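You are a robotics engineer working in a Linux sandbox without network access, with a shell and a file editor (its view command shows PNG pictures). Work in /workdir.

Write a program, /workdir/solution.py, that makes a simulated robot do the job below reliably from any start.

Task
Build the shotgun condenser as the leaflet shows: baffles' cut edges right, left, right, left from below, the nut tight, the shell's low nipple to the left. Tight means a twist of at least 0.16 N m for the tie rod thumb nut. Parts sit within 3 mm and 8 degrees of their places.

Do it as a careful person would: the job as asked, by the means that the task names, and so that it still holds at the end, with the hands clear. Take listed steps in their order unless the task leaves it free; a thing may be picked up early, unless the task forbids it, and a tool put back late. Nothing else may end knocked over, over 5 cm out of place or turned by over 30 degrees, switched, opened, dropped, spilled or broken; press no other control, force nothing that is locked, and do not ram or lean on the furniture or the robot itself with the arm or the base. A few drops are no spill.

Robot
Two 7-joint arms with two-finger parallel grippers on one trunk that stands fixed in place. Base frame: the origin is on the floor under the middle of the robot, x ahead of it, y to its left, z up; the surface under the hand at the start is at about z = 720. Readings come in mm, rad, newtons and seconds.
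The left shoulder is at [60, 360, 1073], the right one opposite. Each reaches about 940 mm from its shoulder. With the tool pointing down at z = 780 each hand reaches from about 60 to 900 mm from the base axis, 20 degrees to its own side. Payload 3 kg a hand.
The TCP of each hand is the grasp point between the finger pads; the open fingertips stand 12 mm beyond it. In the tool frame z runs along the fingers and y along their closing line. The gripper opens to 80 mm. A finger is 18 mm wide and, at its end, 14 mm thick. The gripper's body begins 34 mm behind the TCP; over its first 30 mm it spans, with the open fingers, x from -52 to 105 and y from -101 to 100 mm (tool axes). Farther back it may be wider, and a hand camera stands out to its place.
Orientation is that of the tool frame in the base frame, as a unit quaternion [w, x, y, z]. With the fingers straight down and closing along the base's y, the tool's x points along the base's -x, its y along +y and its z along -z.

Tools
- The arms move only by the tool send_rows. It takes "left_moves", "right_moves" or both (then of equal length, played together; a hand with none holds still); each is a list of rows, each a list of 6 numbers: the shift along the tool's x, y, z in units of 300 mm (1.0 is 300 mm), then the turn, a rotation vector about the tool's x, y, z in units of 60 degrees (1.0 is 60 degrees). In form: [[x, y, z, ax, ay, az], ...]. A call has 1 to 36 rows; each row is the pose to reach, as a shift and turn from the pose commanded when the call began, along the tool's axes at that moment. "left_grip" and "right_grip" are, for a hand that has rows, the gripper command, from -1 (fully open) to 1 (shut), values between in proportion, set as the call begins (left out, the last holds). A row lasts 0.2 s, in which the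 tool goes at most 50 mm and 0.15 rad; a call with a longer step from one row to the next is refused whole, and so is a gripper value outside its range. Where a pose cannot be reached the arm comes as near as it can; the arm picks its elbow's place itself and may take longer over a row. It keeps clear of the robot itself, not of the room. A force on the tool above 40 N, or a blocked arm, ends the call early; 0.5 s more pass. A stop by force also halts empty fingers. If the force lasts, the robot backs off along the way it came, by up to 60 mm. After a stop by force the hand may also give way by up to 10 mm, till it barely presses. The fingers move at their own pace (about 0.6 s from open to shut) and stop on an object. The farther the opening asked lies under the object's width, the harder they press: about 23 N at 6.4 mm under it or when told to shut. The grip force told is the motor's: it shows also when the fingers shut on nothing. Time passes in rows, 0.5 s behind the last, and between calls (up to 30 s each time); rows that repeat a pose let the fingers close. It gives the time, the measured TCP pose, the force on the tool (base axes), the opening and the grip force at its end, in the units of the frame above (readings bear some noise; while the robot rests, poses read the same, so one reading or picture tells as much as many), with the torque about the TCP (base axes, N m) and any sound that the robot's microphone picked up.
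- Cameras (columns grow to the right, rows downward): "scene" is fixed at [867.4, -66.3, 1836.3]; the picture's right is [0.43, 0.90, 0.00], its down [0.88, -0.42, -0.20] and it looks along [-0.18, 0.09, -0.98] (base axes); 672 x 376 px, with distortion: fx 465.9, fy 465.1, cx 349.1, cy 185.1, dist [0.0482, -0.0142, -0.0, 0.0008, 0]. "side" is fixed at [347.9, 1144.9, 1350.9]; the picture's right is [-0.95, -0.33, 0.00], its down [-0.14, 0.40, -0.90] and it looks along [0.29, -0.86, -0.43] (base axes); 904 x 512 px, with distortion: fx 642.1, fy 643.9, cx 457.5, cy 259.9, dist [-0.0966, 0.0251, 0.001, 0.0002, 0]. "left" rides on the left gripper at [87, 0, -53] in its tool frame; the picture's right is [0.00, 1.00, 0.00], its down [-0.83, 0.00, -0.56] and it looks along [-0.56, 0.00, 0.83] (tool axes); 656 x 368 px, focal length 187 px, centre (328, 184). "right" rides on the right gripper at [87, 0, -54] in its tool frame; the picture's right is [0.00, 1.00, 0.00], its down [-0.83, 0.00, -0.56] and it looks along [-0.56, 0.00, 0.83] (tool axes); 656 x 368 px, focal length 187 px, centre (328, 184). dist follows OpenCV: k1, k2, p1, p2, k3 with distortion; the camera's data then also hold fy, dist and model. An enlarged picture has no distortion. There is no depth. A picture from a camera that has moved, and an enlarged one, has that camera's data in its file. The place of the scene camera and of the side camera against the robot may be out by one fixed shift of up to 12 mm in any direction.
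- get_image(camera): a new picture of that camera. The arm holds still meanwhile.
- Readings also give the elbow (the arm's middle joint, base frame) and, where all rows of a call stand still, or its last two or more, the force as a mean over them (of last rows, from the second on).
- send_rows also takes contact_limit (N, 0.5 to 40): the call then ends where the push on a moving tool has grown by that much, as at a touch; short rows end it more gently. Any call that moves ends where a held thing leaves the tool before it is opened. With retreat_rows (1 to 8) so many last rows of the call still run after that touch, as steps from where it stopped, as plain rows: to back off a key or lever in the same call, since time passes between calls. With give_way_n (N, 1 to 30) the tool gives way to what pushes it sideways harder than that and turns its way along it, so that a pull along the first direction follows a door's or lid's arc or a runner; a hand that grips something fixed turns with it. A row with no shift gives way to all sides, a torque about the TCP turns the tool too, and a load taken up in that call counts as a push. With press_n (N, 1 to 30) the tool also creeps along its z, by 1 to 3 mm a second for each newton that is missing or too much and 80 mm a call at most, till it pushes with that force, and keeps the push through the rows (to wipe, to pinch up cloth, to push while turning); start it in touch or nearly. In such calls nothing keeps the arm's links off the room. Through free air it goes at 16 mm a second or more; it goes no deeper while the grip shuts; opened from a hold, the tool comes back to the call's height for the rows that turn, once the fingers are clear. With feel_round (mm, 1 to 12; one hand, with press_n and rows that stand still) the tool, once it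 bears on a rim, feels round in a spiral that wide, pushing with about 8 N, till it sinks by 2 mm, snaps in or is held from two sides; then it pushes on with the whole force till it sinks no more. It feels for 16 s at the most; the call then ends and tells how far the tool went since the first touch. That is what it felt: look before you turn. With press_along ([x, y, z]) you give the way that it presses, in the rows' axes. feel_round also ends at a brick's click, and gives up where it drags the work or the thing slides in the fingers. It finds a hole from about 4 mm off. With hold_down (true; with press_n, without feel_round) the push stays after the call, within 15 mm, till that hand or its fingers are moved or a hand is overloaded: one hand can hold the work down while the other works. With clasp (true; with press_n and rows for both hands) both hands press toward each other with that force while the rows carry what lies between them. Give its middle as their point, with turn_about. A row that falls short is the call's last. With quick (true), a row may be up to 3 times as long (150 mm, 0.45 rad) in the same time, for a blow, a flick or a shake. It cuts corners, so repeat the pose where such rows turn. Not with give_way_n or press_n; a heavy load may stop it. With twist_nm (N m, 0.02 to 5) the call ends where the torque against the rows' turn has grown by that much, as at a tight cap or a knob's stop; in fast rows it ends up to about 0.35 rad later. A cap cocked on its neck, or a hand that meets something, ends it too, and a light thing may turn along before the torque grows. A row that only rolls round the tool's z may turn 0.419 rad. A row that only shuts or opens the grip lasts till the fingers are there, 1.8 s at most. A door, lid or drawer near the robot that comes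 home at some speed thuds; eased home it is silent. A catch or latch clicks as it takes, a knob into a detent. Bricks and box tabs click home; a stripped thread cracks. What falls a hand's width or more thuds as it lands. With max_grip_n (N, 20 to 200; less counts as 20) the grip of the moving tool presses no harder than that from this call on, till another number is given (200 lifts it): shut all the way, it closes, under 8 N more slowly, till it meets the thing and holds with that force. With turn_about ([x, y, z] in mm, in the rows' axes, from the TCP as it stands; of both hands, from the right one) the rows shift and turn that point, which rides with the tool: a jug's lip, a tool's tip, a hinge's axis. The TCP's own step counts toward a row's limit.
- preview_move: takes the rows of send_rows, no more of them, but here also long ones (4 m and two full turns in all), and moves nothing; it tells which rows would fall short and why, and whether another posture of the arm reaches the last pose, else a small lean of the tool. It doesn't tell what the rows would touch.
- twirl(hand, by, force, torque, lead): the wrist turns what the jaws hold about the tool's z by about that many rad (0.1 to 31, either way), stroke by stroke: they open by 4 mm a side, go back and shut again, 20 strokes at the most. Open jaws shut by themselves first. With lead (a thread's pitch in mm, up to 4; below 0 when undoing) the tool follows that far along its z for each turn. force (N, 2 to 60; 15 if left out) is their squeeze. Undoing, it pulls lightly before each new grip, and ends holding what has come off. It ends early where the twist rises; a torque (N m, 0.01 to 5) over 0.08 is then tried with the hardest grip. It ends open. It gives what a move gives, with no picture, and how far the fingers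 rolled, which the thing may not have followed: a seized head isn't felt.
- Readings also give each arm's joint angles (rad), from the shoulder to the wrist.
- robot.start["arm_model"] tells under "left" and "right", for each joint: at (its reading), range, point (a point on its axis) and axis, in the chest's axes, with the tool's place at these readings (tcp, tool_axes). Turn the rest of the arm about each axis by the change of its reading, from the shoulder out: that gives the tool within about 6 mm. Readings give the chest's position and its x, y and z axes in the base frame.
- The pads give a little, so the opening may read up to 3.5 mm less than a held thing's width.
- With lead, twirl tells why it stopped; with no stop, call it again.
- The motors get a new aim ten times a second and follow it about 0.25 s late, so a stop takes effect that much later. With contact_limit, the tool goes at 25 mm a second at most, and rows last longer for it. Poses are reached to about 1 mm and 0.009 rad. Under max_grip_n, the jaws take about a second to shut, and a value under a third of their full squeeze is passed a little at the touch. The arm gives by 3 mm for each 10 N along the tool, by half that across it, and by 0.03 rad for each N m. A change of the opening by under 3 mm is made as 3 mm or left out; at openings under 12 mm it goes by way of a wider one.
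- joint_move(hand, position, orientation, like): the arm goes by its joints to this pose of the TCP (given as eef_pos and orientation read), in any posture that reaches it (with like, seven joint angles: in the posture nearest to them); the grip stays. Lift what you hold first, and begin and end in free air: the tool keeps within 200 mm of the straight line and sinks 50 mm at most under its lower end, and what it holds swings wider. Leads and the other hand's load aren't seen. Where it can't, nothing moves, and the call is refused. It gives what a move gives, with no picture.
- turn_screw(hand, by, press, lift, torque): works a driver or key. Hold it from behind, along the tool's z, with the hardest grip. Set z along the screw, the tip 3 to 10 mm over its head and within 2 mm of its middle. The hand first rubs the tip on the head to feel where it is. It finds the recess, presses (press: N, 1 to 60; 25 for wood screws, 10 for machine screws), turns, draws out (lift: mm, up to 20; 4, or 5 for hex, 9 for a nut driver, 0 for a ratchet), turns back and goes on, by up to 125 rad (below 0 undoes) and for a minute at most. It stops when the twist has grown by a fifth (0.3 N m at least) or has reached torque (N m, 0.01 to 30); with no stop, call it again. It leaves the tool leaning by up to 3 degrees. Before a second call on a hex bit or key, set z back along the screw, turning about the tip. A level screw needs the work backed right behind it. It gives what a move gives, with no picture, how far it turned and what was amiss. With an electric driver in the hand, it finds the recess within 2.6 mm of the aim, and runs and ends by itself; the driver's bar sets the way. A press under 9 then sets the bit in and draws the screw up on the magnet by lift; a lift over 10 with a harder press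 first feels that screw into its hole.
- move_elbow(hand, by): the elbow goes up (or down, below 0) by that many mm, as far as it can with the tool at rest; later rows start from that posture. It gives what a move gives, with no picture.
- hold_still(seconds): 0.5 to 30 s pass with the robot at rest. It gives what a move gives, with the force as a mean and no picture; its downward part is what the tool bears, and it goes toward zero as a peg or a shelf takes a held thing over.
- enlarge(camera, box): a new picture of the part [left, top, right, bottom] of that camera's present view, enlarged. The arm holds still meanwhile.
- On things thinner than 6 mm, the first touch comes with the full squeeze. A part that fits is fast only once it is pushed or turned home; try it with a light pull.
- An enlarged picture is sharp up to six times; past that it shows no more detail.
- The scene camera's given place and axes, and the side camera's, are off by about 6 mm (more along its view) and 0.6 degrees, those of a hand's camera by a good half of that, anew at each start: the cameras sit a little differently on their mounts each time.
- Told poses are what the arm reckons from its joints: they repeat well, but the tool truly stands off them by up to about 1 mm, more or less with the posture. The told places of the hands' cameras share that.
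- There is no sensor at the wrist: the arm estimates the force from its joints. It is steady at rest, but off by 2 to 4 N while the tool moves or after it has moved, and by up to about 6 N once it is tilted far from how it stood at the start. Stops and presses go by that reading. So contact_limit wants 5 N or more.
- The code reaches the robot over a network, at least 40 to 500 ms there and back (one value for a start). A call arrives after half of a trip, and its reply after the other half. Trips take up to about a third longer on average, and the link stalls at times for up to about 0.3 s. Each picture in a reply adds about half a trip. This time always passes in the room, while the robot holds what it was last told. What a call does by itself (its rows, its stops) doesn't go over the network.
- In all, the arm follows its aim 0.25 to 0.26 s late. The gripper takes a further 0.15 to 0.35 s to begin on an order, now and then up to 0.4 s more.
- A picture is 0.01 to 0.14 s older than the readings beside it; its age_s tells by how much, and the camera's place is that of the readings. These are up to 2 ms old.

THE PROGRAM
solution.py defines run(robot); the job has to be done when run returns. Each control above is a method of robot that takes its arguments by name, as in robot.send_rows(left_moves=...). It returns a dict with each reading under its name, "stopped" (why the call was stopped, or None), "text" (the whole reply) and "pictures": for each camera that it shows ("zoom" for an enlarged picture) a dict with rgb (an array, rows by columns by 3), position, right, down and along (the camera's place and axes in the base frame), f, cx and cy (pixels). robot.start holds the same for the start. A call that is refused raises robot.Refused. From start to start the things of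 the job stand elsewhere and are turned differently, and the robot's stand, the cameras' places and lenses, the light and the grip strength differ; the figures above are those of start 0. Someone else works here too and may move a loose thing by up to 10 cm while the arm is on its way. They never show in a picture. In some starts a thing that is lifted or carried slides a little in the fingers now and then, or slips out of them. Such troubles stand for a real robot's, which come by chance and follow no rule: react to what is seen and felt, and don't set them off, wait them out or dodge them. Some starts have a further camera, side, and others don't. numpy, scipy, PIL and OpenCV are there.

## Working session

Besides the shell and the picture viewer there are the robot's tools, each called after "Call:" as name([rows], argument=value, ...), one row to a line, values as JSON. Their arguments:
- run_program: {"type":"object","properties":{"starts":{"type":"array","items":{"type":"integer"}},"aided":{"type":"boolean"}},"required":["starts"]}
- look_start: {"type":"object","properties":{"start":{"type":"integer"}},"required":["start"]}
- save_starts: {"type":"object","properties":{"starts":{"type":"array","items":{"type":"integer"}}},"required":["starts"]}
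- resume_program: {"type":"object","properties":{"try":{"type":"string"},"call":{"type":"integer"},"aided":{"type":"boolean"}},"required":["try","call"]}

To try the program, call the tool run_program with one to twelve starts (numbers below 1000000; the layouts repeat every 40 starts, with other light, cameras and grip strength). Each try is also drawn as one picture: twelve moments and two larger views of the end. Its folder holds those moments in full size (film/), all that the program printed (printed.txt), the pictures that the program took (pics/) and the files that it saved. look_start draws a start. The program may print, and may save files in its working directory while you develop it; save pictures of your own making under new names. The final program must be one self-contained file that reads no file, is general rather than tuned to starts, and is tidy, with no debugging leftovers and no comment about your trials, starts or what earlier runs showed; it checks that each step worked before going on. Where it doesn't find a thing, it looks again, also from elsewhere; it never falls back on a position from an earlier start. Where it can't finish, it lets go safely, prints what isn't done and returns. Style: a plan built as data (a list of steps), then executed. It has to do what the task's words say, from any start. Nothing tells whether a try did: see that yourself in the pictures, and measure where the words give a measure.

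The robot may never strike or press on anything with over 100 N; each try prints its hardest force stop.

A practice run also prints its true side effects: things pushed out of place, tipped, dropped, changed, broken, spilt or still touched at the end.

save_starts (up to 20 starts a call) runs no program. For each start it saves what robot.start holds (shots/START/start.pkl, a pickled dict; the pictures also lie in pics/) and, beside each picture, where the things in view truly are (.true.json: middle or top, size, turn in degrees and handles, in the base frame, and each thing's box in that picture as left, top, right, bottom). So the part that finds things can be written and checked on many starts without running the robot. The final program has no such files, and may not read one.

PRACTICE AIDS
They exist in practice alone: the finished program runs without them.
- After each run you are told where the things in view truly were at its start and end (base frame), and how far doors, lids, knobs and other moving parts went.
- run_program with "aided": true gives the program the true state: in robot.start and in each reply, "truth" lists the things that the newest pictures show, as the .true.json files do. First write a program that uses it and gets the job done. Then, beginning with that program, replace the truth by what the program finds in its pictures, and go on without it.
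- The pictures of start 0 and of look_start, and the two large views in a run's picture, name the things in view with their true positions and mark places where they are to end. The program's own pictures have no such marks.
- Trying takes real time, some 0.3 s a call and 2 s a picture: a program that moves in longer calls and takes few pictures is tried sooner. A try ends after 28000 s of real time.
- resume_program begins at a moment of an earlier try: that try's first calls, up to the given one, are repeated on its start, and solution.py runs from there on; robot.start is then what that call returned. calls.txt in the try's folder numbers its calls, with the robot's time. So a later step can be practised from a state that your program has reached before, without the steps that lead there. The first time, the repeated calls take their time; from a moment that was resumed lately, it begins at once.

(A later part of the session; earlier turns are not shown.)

Call:
run_program(starts=[0,1,4,5,10,16,23,2,3,6,7,8])

```text
start 0: the program ran to its end; ended at 1189 s after 531 calls; force stops 0; side effects: none; picture: runs/013_start0/film.png
truly, at the start (base frame, mm): vapour tube middle [765.0, 265.0, 783.0], turned -90.0 degrees; vapour tube middle [765.0, 205.0, 783.0], turned -90.0 degrees; vapour tube middle [765.0, 145.0, 783.0], turned -90.0 degrees; vapour tube middle [765.0, 85.0, 783.0], turned -90.0 degrees; brass spacer middle [635.0, 339.0, 727.0], turned -43.0 degrees; cut baffle middle [685.0, 286.0, 745.0], turned -90.0 degrees; brass spacer middle [681.0, 337.0, 727.0], turned -14.0 degrees; cut baffle middle [685.0, 195.0, 745.0], turned 90.0 degrees; brass spacer middle [746.0, 174.0, 739.0], turned -45.0 degrees; cut baffle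 middle [685.0, 126.0, 745.0], turned -90.0 degrees; brass spacer middle [591.0, -22.0, 739.0], turned -2.0 degrees; cut baffle middle [685.0, 35.0, 745.0], turned 90.0 degrees; brass spacer middle [671.0, 81.0, 739.0], turned -118.0 degrees; brass tube sheet middle [625.0, -285.0, 747.0], turned -90.0 degrees; condenser shell middle [780.0, -356.0, 784.0], turned 12.0 degrees; inlet cone middle [614.0, -446.0, 766.0], turned 14.0 degrees
truly, at the end (base frame, mm): vapour tube middle [674.0, -83.0, 820.0], turned -136.0 degrees; vapour tube middle [696.0, -106.0, 819.0], turned -134.0 degrees; vapour tube middle [696.0, -84.0, 819.0], turned 165.0 degrees; vapour tube middle [674.0, -105.0, 820.0], turned -39.0 degrees; brass spacer middle [685.0, -94.0, 840.0], turned 66.0 degrees; cut baffle middle [685.0, -89.0, 831.0], turned -91.0 degrees; brass spacer middle [685.0, -94.0, 857.0], turned 51.0 degrees; cut baffle middle [685.0, -100.0, 848.0], turned 88.0 degrees; brass spacer middle [685.0, -95.0, 822.0], turned -47.0 degrees; cut baffle middle [685.0, -89.0, 796.0], turned -91.0 degrees; brass spacer middle [685.0, -95.0, 805.0], turned 23.0 degrees; cut baffle middle [685.0, -100.0, 814.0], turned 90.0 degrees; brass spacer middle [685.0, -94.0, 787.0], turned -26.0 degrees; brass tube sheet middle [685.0, -94.0, 868.0], turned -93.0 degrees; condenser shell middle [685.0, -94.0, 820.0], turned -90.0 degrees; inlet cone middle [685.0, -95.0, 889.0], turned 60.0 degrees
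spacer 5: stopped in row 13 (left hand): the held thing left the tool; the commanded pose is now the measured one
spacer 5: stopped in row 4 (left hand): the held thing left the tool; the commanded pose is now the measured one
thumb nut tight: the nut is not tight on the tube sheet
thumb nut tight: the nut is not tight on the tube sheet
thumb nut tight: the nut is not tight on the tube sheet
shell, low nipple left: the shell is no longer where it was
Done.

start 1: the program ran to its end; ended at 932 s after 517 calls; force stops 0; side effects: none; picture: runs/013_start1/film.png
truly, at the start (base frame, mm): vapour tube middle [715.0, 315.0, 783.0], turned -90.0 degrees; vapour tube middle [715.0, 255.0, 783.0], turned -90.0 degrees; vapour tube middle [715.0, 195.0, 783.0], turned -90.0 degrees; vapour tube middle [715.0, 135.0, 783.0], turned -90.0 degrees; brass spacer middle [529.0, 305.0, 739.0], turned 21.0 degrees; cut baffle middle [635.0, 336.0, 745.0], turned -90.0 degrees; brass spacer middle [627.0, 287.0, 739.0], turned 1.0 degrees; cut baffle middle [635.0, 244.0, 745.0], turned 90.0 degrees; brass spacer middle [660.0, 391.0, 727.0], turned 177.0 degrees; cut baffle middle [635.0, 176.0, 745.0], turned -90.0 degrees; brass spacer middle [557.0, 147.0, 739.0], turned 30.0 degrees; cut baffle middle [635.0, 84.0, 745.0], turned 90.0 degrees; brass spacer middle [563.0, 69.0, 739.0], turned -80.0 degrees; brass tube sheet middle [575.0, -235.0, 747.0], turned -90.0 degrees; condenser shell middle [873.0, -269.0, 747.0], turned -88.0 degrees; inlet cone middle [500.0, -350.0, 766.0], turned -142.0 degrees
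truly, at the end (base frame, mm): vapour tube middle [646.0, -56.0, 820.0], turned -143.0 degrees; vapour tube middle [624.0, -34.0, 819.0], turned -120.0 degrees; vapour tube middle [646.0, -34.0, 820.0], turned 163.0 degrees; vapour tube middle [624.0, -56.0, 819.0], turned -45.0 degrees; brass spacer middle [635.0, -44.0, 840.0], turned 110.0 degrees; cut baffle middle [635.0, -39.0, 831.0], turned -91.0 degrees; brass spacer middle [635.0, -45.0, 787.0], turned 81.0 degrees; cut baffle middle [635.0, -50.0, 848.0], turned 88.0 degrees; brass spacer middle [635.0, -45.0, 857.0], turned 155.0 degrees; cut baffle middle [635.0, -39.0, 796.0], turned -91.0 degrees; brass spacer middle [635.0, -44.0, 822.0], turned 68.0 degrees; cut baffle middle [635.0, -51.0, 814.0], turned 90.0 degrees; brass spacer middle [635.0, -45.0, 805.0], turned -51.0 degrees; brass tube sheet middle [635.0, -45.0, 868.0], turned -92.0 degrees; condenser shell middle [635.0, -45.0, 820.0], turned -83.0 degrees; inlet cone middle [635.0, -45.0, 889.0], turned -113.0 degrees
spacer 3: stopped in row 13 (left hand): the held thing left the tool; the commanded pose is now the measured one
spacer 4: the part has not gone on
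shell, low nipple left: stopped in row 17 (right hand): the held thing left the tool; the commanded pose is now the measured one
Done.

start 4: the program ran to its end; ended at 1209 s after 712 calls; force stops 1, the hardest at 40 N; side effects: none; picture: runs/013_start4/film.png
truly, at the start (base frame, mm): vapour tube middle [715.0, 315.0, 783.0], turned -90.0 degrees; vapour tube middle [715.0, 255.0, 783.0], turned -90.0 degrees; vapour tube middle [715.0, 195.0, 783.0], turned -90.0 degrees; vapour tube middle [715.0, 135.0, 783.0], turned -90.0 degrees; brass spacer middle [564.0, 384.0, 727.0], turned 3.0 degrees; cut baffle middle [635.0, 336.0, 745.0], turned -90.0 degrees; brass spacer middle [564.0, 299.0, 739.0], turned -84.0 degrees; cut baffle middle [635.0, 245.0, 745.0], turned 90.0 degrees; brass spacer middle [494.0, 340.0, 739.0], turned 47.0 degrees; cut baffle middle [635.0, 176.0, 745.0], turned -90.0 degrees; brass spacer middle [596.0, 132.0, 739.0], turned 117.0 degrees; cut baffle middle [635.0, 85.0, 745.0], turned 90.0 degrees; brass spacer middle [543.0, -65.0, 739.0], turned 150.0 degrees; brass tube sheet middle [575.0, -235.0, 747.0], turned -90.0 degrees; condenser shell middle [844.0, -288.0, 747.0], turned 87.0 degrees; inlet cone middle [722.0, -420.0, 766.0], turned -95.0 degrees
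truly, at the end (base frame, mm): vapour tube middle [624.0, -56.0, 819.0], turned -48.0 degrees; vapour tube middle [624.0, -34.0, 820.0], turned -121.0 degrees; vapour tube middle [646.0, -34.0, 819.0], turned 158.0 degrees; vapour tube middle [646.0, -56.0, 819.0], turned -135.0 degrees; brass spacer middle [635.0, -45.0, 857.0], turned -158.0 degrees; cut baffle middle [635.0, -39.0, 831.0], turned -90.0 degrees; brass spacer middle [635.0, -45.0, 840.0], turned -23.0 degrees; cut baffle middle [635.0, -50.0, 814.0], turned 89.0 degrees; brass spacer middle [635.0, -44.0, 805.0], turned 48.0 degrees; cut baffle middle [635.0, -39.0, 796.0], turned -90.0 degrees; brass spacer middle [635.0, -44.0, 787.0], turned 113.0 degrees; cut baffle middle [635.0, -50.0, 848.0], turned 90.0 degrees; brass spacer middle [635.0, -45.0, 822.0], turned 156.0 degrees; brass tube sheet middle [635.0, -45.0, 868.0], turned -91.0 degrees; condenser shell middle [635.0, -45.0, 820.0], turned -90.0 degrees; inlet cone middle [635.0, -45.0, 889.0], turned 51.0 degrees
tube 1: stopped in row 9 (left hand): the held thing left the tool; the commanded pose is now the measured one
baffle 2, cut edge left: the part has not gone on
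baffle 2, cut edge left: the part has not gone on
baffle 2, cut edge left: the part has not gone on
baffle 4, cut edge left: the baffle is no longer where it was
baffle 4, cut edge left: stopped in row 9 (left hand): the held thing left the tool; the commanded pose is now the measured one
spacer 5: the part has not gone on
spacer 5: the part has not gone on
spacer 5: the part has not gone on
cone: stopped in row 14 (right hand): the held thing left the tool; the commanded pose is now the measured one
Done.

start 5: the program ran to its end; ended at 973 s after 528 calls; force stops 0; side effects: none; picture: runs/013_start5/film.png
truly, at the start (base frame, mm): vapour tube middle [765.0, 265.0, 783.0], turned -90.0 degrees; vapour tube middle [765.0, 205.0, 783.0], turned -90.0 degrees; vapour tube middle [765.0, 145.0, 783.0], turned -90.0 degrees; vapour tube middle [765.0, 85.0, 783.0], turned -90.0 degrees; brass spacer middle [751.0, 337.0, 727.0], turned 166.0 degrees; cut baffle middle [685.0, 286.0, 745.0], turned -90.0 degrees; brass spacer middle [766.0, 296.0, 739.0], turned 128.0 degrees; cut baffle middle [685.0, 195.0, 745.0], turned 90.0 degrees; brass spacer middle [554.0, 112.0, 739.0], turned -113.0 degrees; cut baffle middle [685.0, 126.0, 745.0], turned -90.0 degrees; brass spacer middle [644.0, 78.0, 739.0], turned 144.0 degrees; cut baffle middle [685.0, 35.0, 745.0], turned 90.0 degrees; brass spacer middle [600.0, 93.0, 739.0], turned 159.0 degrees; brass tube sheet middle [625.0, -285.0, 747.0], turned -90.0 degrees; condenser shell middle [917.0, -320.0, 747.0], turned -72.0 degrees; inlet cone middle [707.0, -495.0, 766.0], turned 0.0 degrees
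truly, at the end (base frame, mm): vapour tube middle [696.0, -84.0, 819.0], turned 165.0 degrees; vapour tube middle [674.0, -106.0, 819.0], turned -45.0 degrees; vapour tube middle [696.0, -106.0, 819.0], turned -135.0 degrees; vapour tube middle [674.0, -84.0, 820.0], turned -120.0 degrees; brass spacer middle [685.0, -95.0, 857.0], turned -114.0 degrees; cut baffle middle [686.0, -89.0, 831.0], turned -91.0 degrees; brass spacer middle [685.0, -95.0, 840.0], turned 172.0 degrees; cut baffle middle [685.0, -101.0, 848.0], turned 88.0 degrees; brass spacer middle [685.0, -94.0, 805.0], turned -85.0 degrees; cut baffle middle [685.0, -89.0, 796.0], turned -90.0 degrees; brass spacer middle [685.0, -95.0, 787.0], turned 175.0 degrees; cut baffle middle [685.0, -100.0, 814.0], turned 90.0 degrees; brass spacer middle [685.0, -95.0, 822.0], turned -157.0 degrees; brass tube sheet middle [685.0, -95.0, 868.0], turned -92.0 degrees; condenser shell middle [685.0, -95.0, 820.0], turned -90.0 degrees; inlet cone middle [685.0, -95.0, 889.0], turned 45.0 degrees
spacer 5: the part has not gone on
shell, low nipple left: the shell is no longer where it was
shell, low nipple left: the shell is no longer where it was
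shell, low nipple left: the arm fell short
shell, low nipple left: the arm fell short
shell, low nipple left: the arm fell short
Done.

start 10: the program ran to its end; ended at 1147 s after 573 calls; force stops 0; side effects: none; picture: runs/013_start10/film.png
truly, at the start (base frame, mm): vapour tube middle [665.0, 265.0, 783.0], turned -90.0 degrees; vapour tube middle [665.0, 205.0, 783.0], turned -90.0 degrees; vapour tube middle [665.0, 145.0, 783.0], turned -90.0 degrees; vapour tube middle [665.0, 85.0, 783.0], turned -90.0 degrees; brass spacer middle [494.0, 315.0, 739.0], turned 97.0 degrees; cut baffle middle [585.0, 286.0, 745.0], turned -90.0 degrees; brass spacer middle [451.0, 359.0, 727.0], turned -153.0 degrees; cut baffle middle [585.0, 195.0, 745.0], turned 90.0 degrees; brass spacer middle [548.0, 243.0, 739.0], turned -74.0 degrees; cut baffle middle [585.0, 126.0, 745.0], turned -90.0 degrees; brass spacer middle [497.0, -31.0, 739.0], turned 131.0 degrees; cut baffle middle [585.0, 35.0, 745.0], turned 90.0 degrees; brass spacer middle [487.0, -120.0, 739.0], turned 155.0 degrees; brass tube sheet middle [525.0, -285.0, 747.0], turned -90.0 degrees; condenser shell middle [816.0, -397.0, 747.0], turned -95.0 degrees; inlet cone middle [639.0, -497.0, 766.0], turned -107.0 degrees
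truly, at the end (base frame, mm): vapour tube middle [574.0, -84.0, 819.0], turned -120.0 degrees; vapour tube middle [596.0, -84.0, 819.0], turned 166.0 degrees; vapour tube middle [596.0, -106.0, 819.0], turned -119.0 degrees; vapour tube middle [574.0, -106.0, 819.0], turned -30.0 degrees; brass spacer middle [585.0, -95.0, 822.0], turned 102.0 degrees; cut baffle middle [585.0, -89.0, 831.0], turned -90.0 degrees; brass spacer middle [586.0, -95.0, 805.0], turned -157.0 degrees; cut baffle middle [585.0, -100.0, 849.0], turned 89.0 degrees; brass spacer middle [585.0, -95.0, 787.0], turned -70.0 degrees; cut baffle middle [585.0, -89.0, 796.0], turned -90.0 degrees; brass spacer middle [585.0, -94.0, 840.0], turned 157.0 degrees; cut baffle middle [585.0, -101.0, 814.0], turned 90.0 degrees; brass spacer middle [585.0, -95.0, 857.0], turned 156.0 degrees; brass tube sheet middle [585.0, -94.0, 868.0], turned -91.0 degrees; condenser shell middle [585.0, -95.0, 820.0], turned -90.0 degrees; inlet cone middle [585.0, -95.0, 889.0], turned -62.0 degrees
thumb nut on the rod: stopped in row 7 (right hand): the held thing left the tool; the commanded pose is now the measured one
shell, low nipple left: stopped in row 11 (right hand): the held thing left the tool; the commanded pose is now the measured one
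shell, low nipple left: stopped in row 8 (right hand): the held thing left the tool; the commanded pose is now the measured one
shell, low nipple left: stopped in row 19 (right hand): the held thing left the tool; the commanded pose is now the measured one
shell, low nipple left: the shell is no longer where it was
shell, low nipple left: stopped in row 10 (right hand): the held thing left the tool; the commanded pose is now the measured one
Done.

start 16: the program ran to its end; ended at 951 s after 495 calls; force stops 0; side effects: none; picture: runs/013_start16/film.png
truly, at the start (base frame, mm): vapour tube middle [815.0, 265.0, 783.0], turned -90.0 degrees; vapour tube middle [815.0, 205.0, 783.0], turned -90.0 degrees; vapour tube middle [815.0, 145.0, 783.0], turned -90.0 degrees; vapour tube middle [815.0, 85.0, 783.0], turned -90.0 degrees; brass spacer middle [617.0, 299.0, 739.0], turned -90.0 degrees; cut baffle middle [735.0, 286.0, 745.0], turned -90.0 degrees; brass spacer middle [628.0, 166.0, 739.0], turned -113.0 degrees; cut baffle middle [735.0, 195.0, 745.0], turned 90.0 degrees; brass spacer middle [657.0, 336.0, 727.0], turned 38.0 degrees; cut baffle middle [735.0, 126.0, 745.0], turned -90.0 degrees; brass spacer middle [651.0, -29.0, 739.0], turned -88.0 degrees; cut baffle middle [735.0, 35.0, 745.0], turned 90.0 degrees; brass spacer middle [631.0, 44.0, 739.0], turned -109.0 degrees; brass tube sheet middle [675.0, -285.0, 747.0], turned -90.0 degrees; condenser shell middle [800.0, -315.0, 784.0], turned -90.0 degrees; inlet cone middle [888.0, -403.0, 761.0], turned -93.0 degrees
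truly, at the end (base frame, mm): vapour tube middle [746.0, -84.0, 819.0], turned 54.0 degrees; vapour tube middle [724.0, -106.0, 820.0], turned -60.0 degrees; vapour tube middle [746.0, -106.0, 820.0], turned -120.0 degrees; vapour tube middle [724.0, -84.0, 819.0], turned -120.0 degrees; brass spacer middle [735.0, -95.0, 822.0], turned -73.0 degrees; cut baffle middle [735.0, -89.0, 831.0], turned -91.0 degrees; brass spacer middle [735.0, -95.0, 805.0], turned -114.0 degrees; cut baffle middle [735.0, -101.0, 848.0], turned 89.0 degrees; brass spacer middle [735.0, -95.0, 857.0], turned -55.0 degrees; cut baffle middle [736.0, -89.0, 796.0], turned -90.0 degrees; brass spacer middle [735.0, -95.0, 840.0], turned -24.0 degrees; cut baffle middle [735.0, -101.0, 814.0], turned 89.0 degrees; brass spacer middle [735.0, -94.0, 787.0], turned -81.0 degrees; brass tube sheet middle [735.0, -95.0, 868.0], turned -92.0 degrees; condenser shell middle [735.0, -95.0, 820.0], turned -90.0 degrees; inlet cone middle [1019.0, -413.0, 742.0], turned 167.0 degrees
tube 1: stopped in row 6 (left hand): the held thing left the tool; the commanded pose is now the measured one
tube 1: the arm fell short
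tube 1: the arm fell short
tube 1: the arm fell short
spacer 3: the spacer is no longer where it was
spacer 4: stopped in row 9 (left hand): the held thing left the tool; the commanded pose is now the measured one
cone: stopped in row 12 (right hand): the held thing left the tool; the commanded pose is now the measured one
cone: no hold on a cone is to be had
cone: no hold on a cone is to be had
cone: no hold on a cone is to be had
cone: no hold on a cone is to be had
cone: no hold on a cone is to be had
cone: no hold on a cone is to be had
cone: no hold on a cone is to be had
cone: no hold on a cone is to be had
cone: no hold on a cone is to be had
cone: no hold on a cone is to be had
cone: no hold on a cone is to be had
Not done: cone

start 23: the program ran to its end; ended at 932 s after 489 calls; force stops 0; side effects: none; picture: runs/013_start23/film.png
truly, at the start (base frame, mm): vapour tube middle [865.0, 365.0, 783.0], turned -90.0 degrees; vapour tube middle [865.0, 305.0, 783.0], turned -90.0 degrees; vapour tube middle [865.0, 245.0, 783.0], turned -90.0 degrees; vapour tube middle [865.0, 185.0, 783.0], turned -90.0 degrees; brass spacer middle [684.0, 402.0, 739.0], turned -169.0 degrees; cut baffle middle [785.0, 386.0, 745.0], turned -90.0 degrees; brass spacer middle [677.0, 219.0, 739.0], turned 33.0 degrees; cut baffle middle [785.0, 294.0, 745.0], turned 90.0 degrees; brass spacer middle [641.0, 445.0, 727.0], turned 71.0 degrees; cut baffle middle [785.0, 226.0, 745.0], turned -90.0 degrees; brass spacer middle [689.0, 124.0, 739.0], turned -14.0 degrees; cut baffle middle [785.0, 134.0, 745.0], turned 90.0 degrees; brass spacer middle [683.0, 81.0, 739.0], turned -84.0 degrees; brass tube sheet middle [725.0, -185.0, 747.0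], turned -90.0 degrees; condenser shell middle [801.0, -280.0, 784.0], turned 176.0 degrees; inlet cone middle [643.0, -290.0, 766.0], turned 4.0 degrees
truly, at the end (base frame, mm): vapour tube middle [796.0, 16.0, 819.0], turned -59.0 degrees; vapour tube middle [774.0, -6.0, 820.0], turned -60.0 degrees; vapour tube middle [774.0, 16.0, 820.0], turned -119.0 degrees; vapour tube middle [796.0, -6.0, 819.0], turned -120.0 degrees; brass spacer middle [785.0, 5.0, 805.0], turned -138.0 degrees; cut baffle middle [785.0, 11.0, 831.0], turned -91.0 degrees; brass spacer middle [785.0, 5.0, 787.0], turned 45.0 degrees; cut baffle middle [785.0, -1.0, 814.0], turned 90.0 degrees; brass spacer middle [785.0, 5.0, 857.0], turned 24.0 degrees; cut baffle middle [785.0, 11.0, 796.0], turned -90.0 degrees; brass spacer middle [785.0, 5.0, 822.0], turned 0.0 degrees; cut baffle middle [785.0, -1.0, 848.0], turned 88.0 degrees; brass spacer middle [785.0, 5.0, 840.0], turned -54.0 degrees; brass tube sheet middle [785.0, 5.0, 868.0], turned -2.0 degrees; condenser shell middle [785.0, 5.0, 820.0], turned -87.0 degrees; inlet cone middle [785.0, 5.0, 889.0], turned 31.0 degrees
spacer 2: stopped in row 10 (left hand): the held thing left the tool; the commanded pose is now the measured one
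spacer 5: stopped in row 7 (left hand): the held thing left the tool; the commanded pose is now the measured one
spacer 5: the part has not gone on
Done.

start 2: the program ran to its end; ended at 1927 s after 798 calls; force stops 0; side effects: none; picture: runs/013_start2/film.png
truly, at the start (base frame, mm): vapour tube middle [665.0, 365.0, 783.0], turned -90.0 degrees; vapour tube middle [665.0, 305.0, 783.0], turned -90.0 degrees; vapour tube middle [665.0, 245.0, 783.0], turned -90.0 degrees; vapour tube middle [665.0, 185.0, 783.0], turned -90.0 degrees; brass spacer middle [481.0, 256.0, 739.0], turned 110.0 degrees; cut baffle middle [585.0, 386.0, 745.0], turned -90.0 degrees; brass spacer middle [683.0, 416.0, 739.0], turned -68.0 degrees; cut baffle middle [585.0, 294.0, 745.0], turned 90.0 degrees; brass spacer middle [472.0, 414.0, 739.0], turned -94.0 degrees; cut baffle middle [585.0, 226.0, 745.0], turned -90.0 degrees; brass spacer middle [494.0, 202.0, 739.0], turned 171.0 degrees; cut baffle middle [585.0, 134.0, 745.0], turned 90.0 degrees; brass spacer middle [575.0, 182.0, 739.0], turned -128.0 degrees; brass tube sheet middle [525.0, -185.0, 747.0], turned -90.0 degrees; condenser shell middle [650.0, -215.0, 784.0], turned -90.0 degrees; inlet cone middle [455.0, -264.0, 766.0], turned -40.0 degrees
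truly, at the end (base frame, mm): vapour tube middle [805.0, 383.0, 726.0], turned -171.0 degrees; vapour tube middle [596.0, 16.0, 819.0], turned -150.0 degrees; vapour tube middle [574.0, -6.0, 819.0], turned -45.0 degrees; vapour tube middle [596.0, -6.0, 819.0], turned -135.0 degrees; brass spacer middle [481.0, 256.0, 739.0], turned 110.0 degrees; cut baffle middle [585.0, 386.0, 745.0], turned -90.0 degrees; brass spacer middle [683.0, 416.0, 739.0], turned -68.0 degrees; cut baffle middle [585.0, 294.0, 745.0], turned 90.0 degrees; brass spacer middle [472.0, 414.0, 739.0], turned -94.0 degrees; cut baffle middle [585.0, 226.0, 745.0], turned -90.0 degrees; brass spacer middle [494.0, 202.0, 739.0], turned 171.0 degrees; cut baffle middle [585.0, 134.0, 745.0], turned 90.0 degrees; brass spacer middle [575.0, 182.0, 739.0], turned -128.0 degrees; brass tube sheet middle [525.0, -185.0, 747.0], turned -90.0 degrees; condenser shell middle [650.0, -215.0, 784.0], turned -90.0 degrees; inlet cone middle [455.0, -264.0, 766.0], turned -40.0 degrees
tube 1: injected drop
tube 2: injected drop
tube 3: the tube is no longer where it was
tube 3: injected drop
tube 4: the tube is no longer where it was
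tube 4: the tube is no longer where it was
tube 4: the tube is no longer where it was
tube 4: the tube is no longer where it was
tube 4: the tube is no longer where it was
tube 4: the tube is no longer where it was
tube 4: the tube is no longer where it was
tube 4: the tube is no longer where it was
tube 4: the tube is no longer where it was
tube 4: no tube is to be seen
tube 4: the tube is no longer where it was
tube 4: the tube is no longer where it was
Not done: tube 4, spacer 1, baffle 1, cut edge right, spacer 2, baffle 2, cut edge left, spacer 3, baffle 3, cut edge right, spacer 4, baffle 4, cut edge left, spacer 5, tube sheet, thumb nut on the rod, thumb nut tight, shell, low nipple left, cone

start 3: the program ran to its end; ended at 1323 s after 661 calls; force stops 0; side effects: none; picture: runs/013_start3/film.png
truly, at the start (base frame, mm): vapour tube middle [715.0, 265.0, 783.0], turned -90.0 degrees; vapour tube middle [715.0, 205.0, 783.0], turned -90.0 degrees; vapour tube middle [715.0, 145.0, 783.0], turned -90.0 degrees; vapour tube middle [715.0, 85.0, 783.0], turned -90.0 degrees; brass spacer middle [493.0, 120.0, 739.0], turned 149.0 degrees; cut baffle middle [635.0, 286.0, 745.0], turned -90.0 degrees; brass spacer middle [493.0, 304.0, 739.0], turned 154.0 degrees; cut baffle middle [635.0, 194.0, 745.0], turned 90.0 degrees; brass spacer middle [511.0, 160.0, 739.0], turned 29.0 degrees; cut baffle middle [635.0, 126.0, 745.0], turned -90.0 degrees; brass spacer middle [537.0, 13.0, 739.0], turned 29.0 degrees; cut baffle middle [635.0, 34.0, 745.0], turned 90.0 degrees; brass spacer middle [555.0, 67.0, 739.0], turned -90.0 degrees; brass tube sheet middle [575.0, -285.0, 747.0], turned -90.0 degrees; condenser shell middle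 [700.0, -315.0, 784.0], turned -90.0 degrees; inlet cone middle [794.0, -431.0, 754.0], turned -171.0 degrees
truly, at the end (base frame, mm): vapour tube middle [624.0, -106.0, 819.0], turned -44.0 degrees; vapour tube middle [646.0, -84.0, 819.0], turned 165.0 degrees; vapour tube middle [646.0, -106.0, 819.0], turned -121.0 degrees; vapour tube middle [624.0, -84.0, 819.0], turned -105.0 degrees; brass spacer middle [635.0, -95.0, 787.0], turned 169.0 degrees; cut baffle middle [635.0, -90.0, 831.0], turned -89.0 degrees; brass spacer middle [635.0, -95.0, 840.0], turned 159.0 degrees; cut baffle middle [635.0, -101.0, 848.0], turned 91.0 degrees; brass spacer middle [635.0, -95.0, 822.0], turned 69.0 degrees; cut baffle middle [635.0, -90.0, 796.0], turned -90.0 degrees; brass spacer middle [635.0, -95.0, 805.0], turned 63.0 degrees; cut baffle middle [635.0, -101.0, 813.0], turned 91.0 degrees; brass spacer middle [152.0, 83.0, 53.0], turned 155.0 degrees; brass tube sheet middle [575.0, -285.0, 747.0], turned -90.0 degrees; condenser shell middle [700.0, -315.0, 784.0], turned -90.0 degrees; inlet cone middle [794.0, -431.0, 754.0], turned -171.0 degrees
spacer 1: injected drop
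spacer 4: injected drop
spacer 4: the part has not gone on
spacer 5: the spacer is no longer where it was
spacer 5: the spacer is no longer where it was
spacer 5: no hold on a spacer is to be had
spacer 5: no hold on a spacer is to be had
spacer 5: no hold on a spacer is to be had
spacer 5: no hold on a spacer is to be had
spacer 5: no hold on a spacer is to be had
spacer 5: no hold on a spacer is to be had
spacer 5: no hold on a spacer is to be had
spacer 5: no hold on a spacer is to be had
spacer 5: no hold on a spacer is to be had
spacer 5: no hold on a spacer is to be had
Not done: spacer 5, tube sheet, thumb nut on the rod, thumb nut tight, shell, low nipple left, cone

start 6: the program ran to its end; ended at 720 s after 462 calls; force stops 0; side effects: none; picture: runs/013_start6/film.png
truly, at the start (base frame, mm): vapour tube middle [715.0, 365.0, 783.0], turned -90.0 degrees; vapour tube middle [715.0, 305.0, 783.0], turned -90.0 degrees; vapour tube middle [715.0, 245.0, 783.0], turned -90.0 degrees; vapour tube middle [715.0, 185.0, 783.0], turned -90.0 degrees; brass spacer middle [526.0, 395.0, 739.0], turned -109.0 degrees; cut baffle middle [635.0, 386.0, 745.0], turned -90.0 degrees; brass spacer middle [498.0, 285.0, 739.0], turned -164.0 degrees; cut baffle middle [635.0, 295.0, 745.0], turned 90.0 degrees; brass spacer middle [680.0, 449.0, 727.0], turned -89.0 degrees; cut baffle middle [635.0, 226.0, 745.0], turned -90.0 degrees; brass spacer middle [546.0, 130.0, 739.0], turned -71.0 degrees; cut baffle middle [635.0, 135.0, 745.0], turned 90.0 degrees; brass spacer middle [543.0, 49.0, 739.0], turned 113.0 degrees; brass tube sheet middle [575.0, -185.0, 747.0], turned -90.0 degrees; condenser shell middle [700.0, -215.0,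 784.0], turned -90.0 degrees; inlet cone middle [788.0, -223.0, 761.0], turned -75.0 degrees
truly, at the end (base frame, mm): vapour tube middle [646.0, 16.0, 819.0], turned 150.0 degrees; vapour tube middle [646.0, -6.0, 819.0], turned -150.0 degrees; vapour tube middle [624.0, -6.0, 819.0], turned -45.0 degrees; vapour tube middle [624.0, 16.0, 819.0], turned 0.0 degrees; brass spacer middle [635.0, 5.0, 805.0], turned -104.0 degrees; cut baffle middle [635.0, 0.0, 813.0], turned 90.0 degrees; brass spacer middle [635.0, 5.0, 840.0], turned -172.0 degrees; cut baffle middle [635.0, 11.0, 831.0], turned -90.0 degrees; brass spacer middle [680.0, 449.0, 727.0], turned -89.0 degrees; cut baffle middle [635.0, 11.0, 796.0], turned -91.0 degrees; brass spacer middle [635.0, 5.0, 822.0], turned -41.0 degrees; cut baffle middle [517.0, 112.0, 733.0], turned 130.0 degrees; brass spacer middle [635.0, 5.0, 787.0], turned 131.0 degrees; brass tube sheet middle [575.0, -185.0, 747.0], turned -90.0 degrees; condenser shell middle [700.0, -215.0, 784.0], turned -90.0 degrees; inlet cone middle [788.0, -223.0, 761.0], turned -75.0 degrees
tube 1: injected drop
tube 2: injected drop
tube 4: the tube is no longer where it was
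tube 4: injected drop
baffle 2, cut edge left: the baffle is no longer where it was
baffle 2, cut edge left: the part has not gone on
spacer 3: injected drop
spacer 3: the part has not gone on
baffle 4, cut edge left: the part has not gone on
baffle 4, cut edge left: the part cannot be put down well as it is held
baffle 4, cut edge left: the arm fell short
baffle 4, cut edge left: the arm fell short
baffle 4, cut edge left: the arm fell short
baffle 4, cut edge left: the arm fell short
baffle 4, cut edge left: the arm fell short
baffle 4, cut edge left: the arm fell short
baffle 4, cut edge left: the arm fell short
baffle 4, cut edge left: the arm fell short
baffle 4, cut edge left: the arm fell short
hands clear: the arm fell short
hands clear: the arm fell short
hands clear: the arm fell short
hands clear: the arm fell short
hands clear: the arm fell short
hands clear: the arm fell short
hands clear: the arm fell short
hands clear: the arm fell short
hands clear: the arm fell short
hands clear: the arm fell short
hands clear: the arm fell short
hands clear: the arm fell short
Not done: baffle 4, cut edge left, spacer 5, tube sheet, thumb nut on the rod, thumb nut tight, shell, low nipple left, cone

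start 7: the program ran to its end; ended at 817 s after 413 calls; force stops 0; side effects: none; picture: runs/013_start7/film.png
truly, at the start (base frame, mm): vapour tube middle [715.0, 215.0, 783.0], turned -90.0 degrees; vapour tube middle [715.0, 155.0, 783.0], turned -90.0 degrees; vapour tube middle [715.0, 95.0, 783.0], turned -90.0 degrees; vapour tube middle [715.0, 35.0, 783.0], turned -90.0 degrees; brass spacer middle [570.0, 262.0, 739.0], turned 69.0 degrees; cut baffle middle [635.0, 236.0, 745.0], turned -90.0 degrees; brass spacer middle [698.0, 274.0, 739.0], turned -158.0 degrees; cut baffle middle [635.0, 145.0, 745.0], turned 90.0 degrees; brass spacer middle [545.0, 295.0, 727.0], turned -37.0 degrees; cut baffle middle [635.0, 76.0, 745.0], turned -90.0 degrees; brass spacer middle [555.0, 69.0, 739.0], turned -90.0 degrees; cut baffle middle [635.0, -15.0, 745.0], turned 90.0 degrees; brass spacer middle [560.0, 31.0, 739.0], turned 39.0 degrees; brass tube sheet middle [575.0, -335.0, 747.0], turned -90.0 degrees; condenser shell middle [809.0, -454.0, 772.0], turned -165.0 degrees; inlet cone middle [788.0, -546.0, 760.0], turned -82.0 degrees
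truly, at the end (base frame, mm): vapour tube middle [646.0, -134.0, 819.0], turned -60.0 degrees; vapour tube middle [793.0, 132.0, 726.0], turned -22.0 degrees; vapour tube middle [624.0, -156.0, 819.0], turned -45.0 degrees; vapour tube middle [646.0, -156.0, 819.0], turned -105.0 degrees; brass spacer middle [570.0, 262.0, 739.0], turned 69.0 degrees; cut baffle middle [635.0, 236.0, 745.0], turned -90.0 degrees; brass spacer middle [698.0, 274.0, 739.0], turned -158.0 degrees; cut baffle middle [635.0, 145.0, 745.0], turned 90.0 degrees; brass spacer middle [545.0, 295.0, 727.0], turned -37.0 degrees; cut baffle middle [635.0, 76.0, 745.0], turned -90.0 degrees; brass spacer middle [555.0, 69.0, 739.0], turned -90.0 degrees; cut baffle middle [635.0, -15.0, 745.0], turned 90.0 degrees; brass spacer middle [560.0, 31.0, 739.0], turned 39.0 degrees; brass tube sheet middle [575.0, -335.0, 747.0], turned -90.0 degrees; condenser shell middle [809.0, -454.0, 772.0], turned -165.0 degrees; inlet cone middle [788.0, -546.0, 760.0], turned -82.0 degrees
tube 1: injected drop
tube 1: the tube is no longer where it was
tube 1: the tube is no longer where it was
tube 1: the tube is no longer where it was
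tube 1: the tube is no longer where it was
tube 4: the tube is no longer where it was
tube 4: the tube is no longer where it was
tube 4: no hold on a tube is to be had
tube 4: no hold on a tube is to be had
tube 4: no hold on a tube is to be had
tube 4: no hold on a tube is to be had
tube 4: no hold on a tube is to be had
tube 4: no hold on a tube is to be had
tube 4: no hold on a tube is to be had
tube 4: no hold on a tube is to be had
tube 4: no hold on a tube is to be had
tube 4: no hold on a tube is to be had
Not done: tube 4, spacer 1, baffle 1, cut edge right, spacer 2, baffle 2, cut edge left, spacer 3, baffle 3, cut edge right, spacer 4, baffle 4, cut edge left, spacer 5, tube sheet, thumb nut on the rod, thumb nut tight, shell, low nipple left, cone

start 8: the program ran to its end; ended at 719 s after 326 calls; force stops 0; side effects: none; picture: runs/013_start8/film.png
truly, at the start (base frame, mm): vapour tube middle [765.0, 315.0, 783.0], turned -90.0 degrees; vapour tube middle [765.0, 255.0, 783.0], turned -90.0 degrees; vapour tube middle [765.0, 195.0, 783.0], turned -90.0 degrees; vapour tube middle [765.0, 135.0, 783.0], turned -90.0 degrees; brass spacer middle [572.0, 271.0, 739.0], turned -104.0 degrees; cut baffle middle [685.0, 336.0, 745.0], turned -90.0 degrees; brass spacer middle [666.0, 413.0, 727.0], turned -23.0 degrees; cut baffle middle [685.0, 245.0, 745.0], turned 90.0 degrees; brass spacer middle [769.0, 369.0, 739.0], turned -168.0 degrees; cut baffle middle [685.0, 176.0, 745.0], turned -90.0 degrees; brass spacer middle [590.0, 114.0, 739.0], turned -69.0 degrees; cut baffle middle [685.0, 85.0, 745.0], turned 90.0 degrees; brass spacer middle [617.0, 72.0, 739.0], turned -170.0 degrees; brass tube sheet middle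 [625.0, -235.0, 747.0], turned -90.0 degrees; condenser shell middle [750.0, -265.0, 784.0], turned -90.0 degrees; inlet cone middle [837.0, -316.0, 761.0], turned -173.0 degrees
truly, at the end (base frame, mm): vapour tube middle [696.0, -56.0, 819.0], turned -150.0 degrees; vapour tube middle [674.0, -56.0, 819.0], turned -45.0 degrees; vapour tube middle [874.0, 98.0, 726.0], turned 133.0 degrees; vapour tube middle [696.0, -34.0, 819.0], turned -150.0 degrees; brass spacer middle [572.0, 271.0, 739.0], turned -104.0 degrees; cut baffle middle [685.0, 336.0, 745.0], turned -90.0 degrees; brass spacer middle [666.0, 413.0, 727.0], turned -23.0 degrees; cut baffle middle [685.0, 245.0, 745.0], turned 90.0 degrees; brass spacer middle [769.0, 369.0, 739.0], turned -168.0 degrees; cut baffle middle [685.0, 176.0, 745.0], turned -90.0 degrees; brass spacer middle [590.0, 114.0, 739.0], turned -69.0 degrees; cut baffle middle [685.0, 85.0, 745.0], turned 90.0 degrees; brass spacer middle [617.0, 72.0, 739.0], turned -170.0 degrees; brass tube sheet middle [625.0, -235.0, 747.0], turned -90.0 degrees; condenser shell middle [750.0, -265.0, 784.0], turned -90.0 degrees; inlet cone middle [837.0, -316.0, 761.0], turned -173.0 degrees
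tube 1: injected drop
tube 2: the tube is no longer where it was
tube 4: the tube is no longer where it was
tube 4: the arm fell short
tube 4: no hold on a tube is to be had
tube 4: no hold on a tube is to be had
tube 4: no hold on a tube is to be had
tube 4: no hold on a tube is to be had
tube 4: no hold on a tube is to be had
tube 4: no hold on a tube is to be had
tube 4: no hold on a tube is to be had
tube 4: no hold on a tube is to be had
tube 4: no hold on a tube is to be had
tube 4: no hold on a tube is to be had
Not done: tube 4, spacer 1, baffle 1, cut edge right, spacer 2, baffle 2, cut edge left, spacer 3, baffle 3, cut edge right, spacer 4, baffle 4, cut edge left, spacer 5, tube sheet, thumb nut on the rod, thumb nut tight, shell, low nipple left, cone
```

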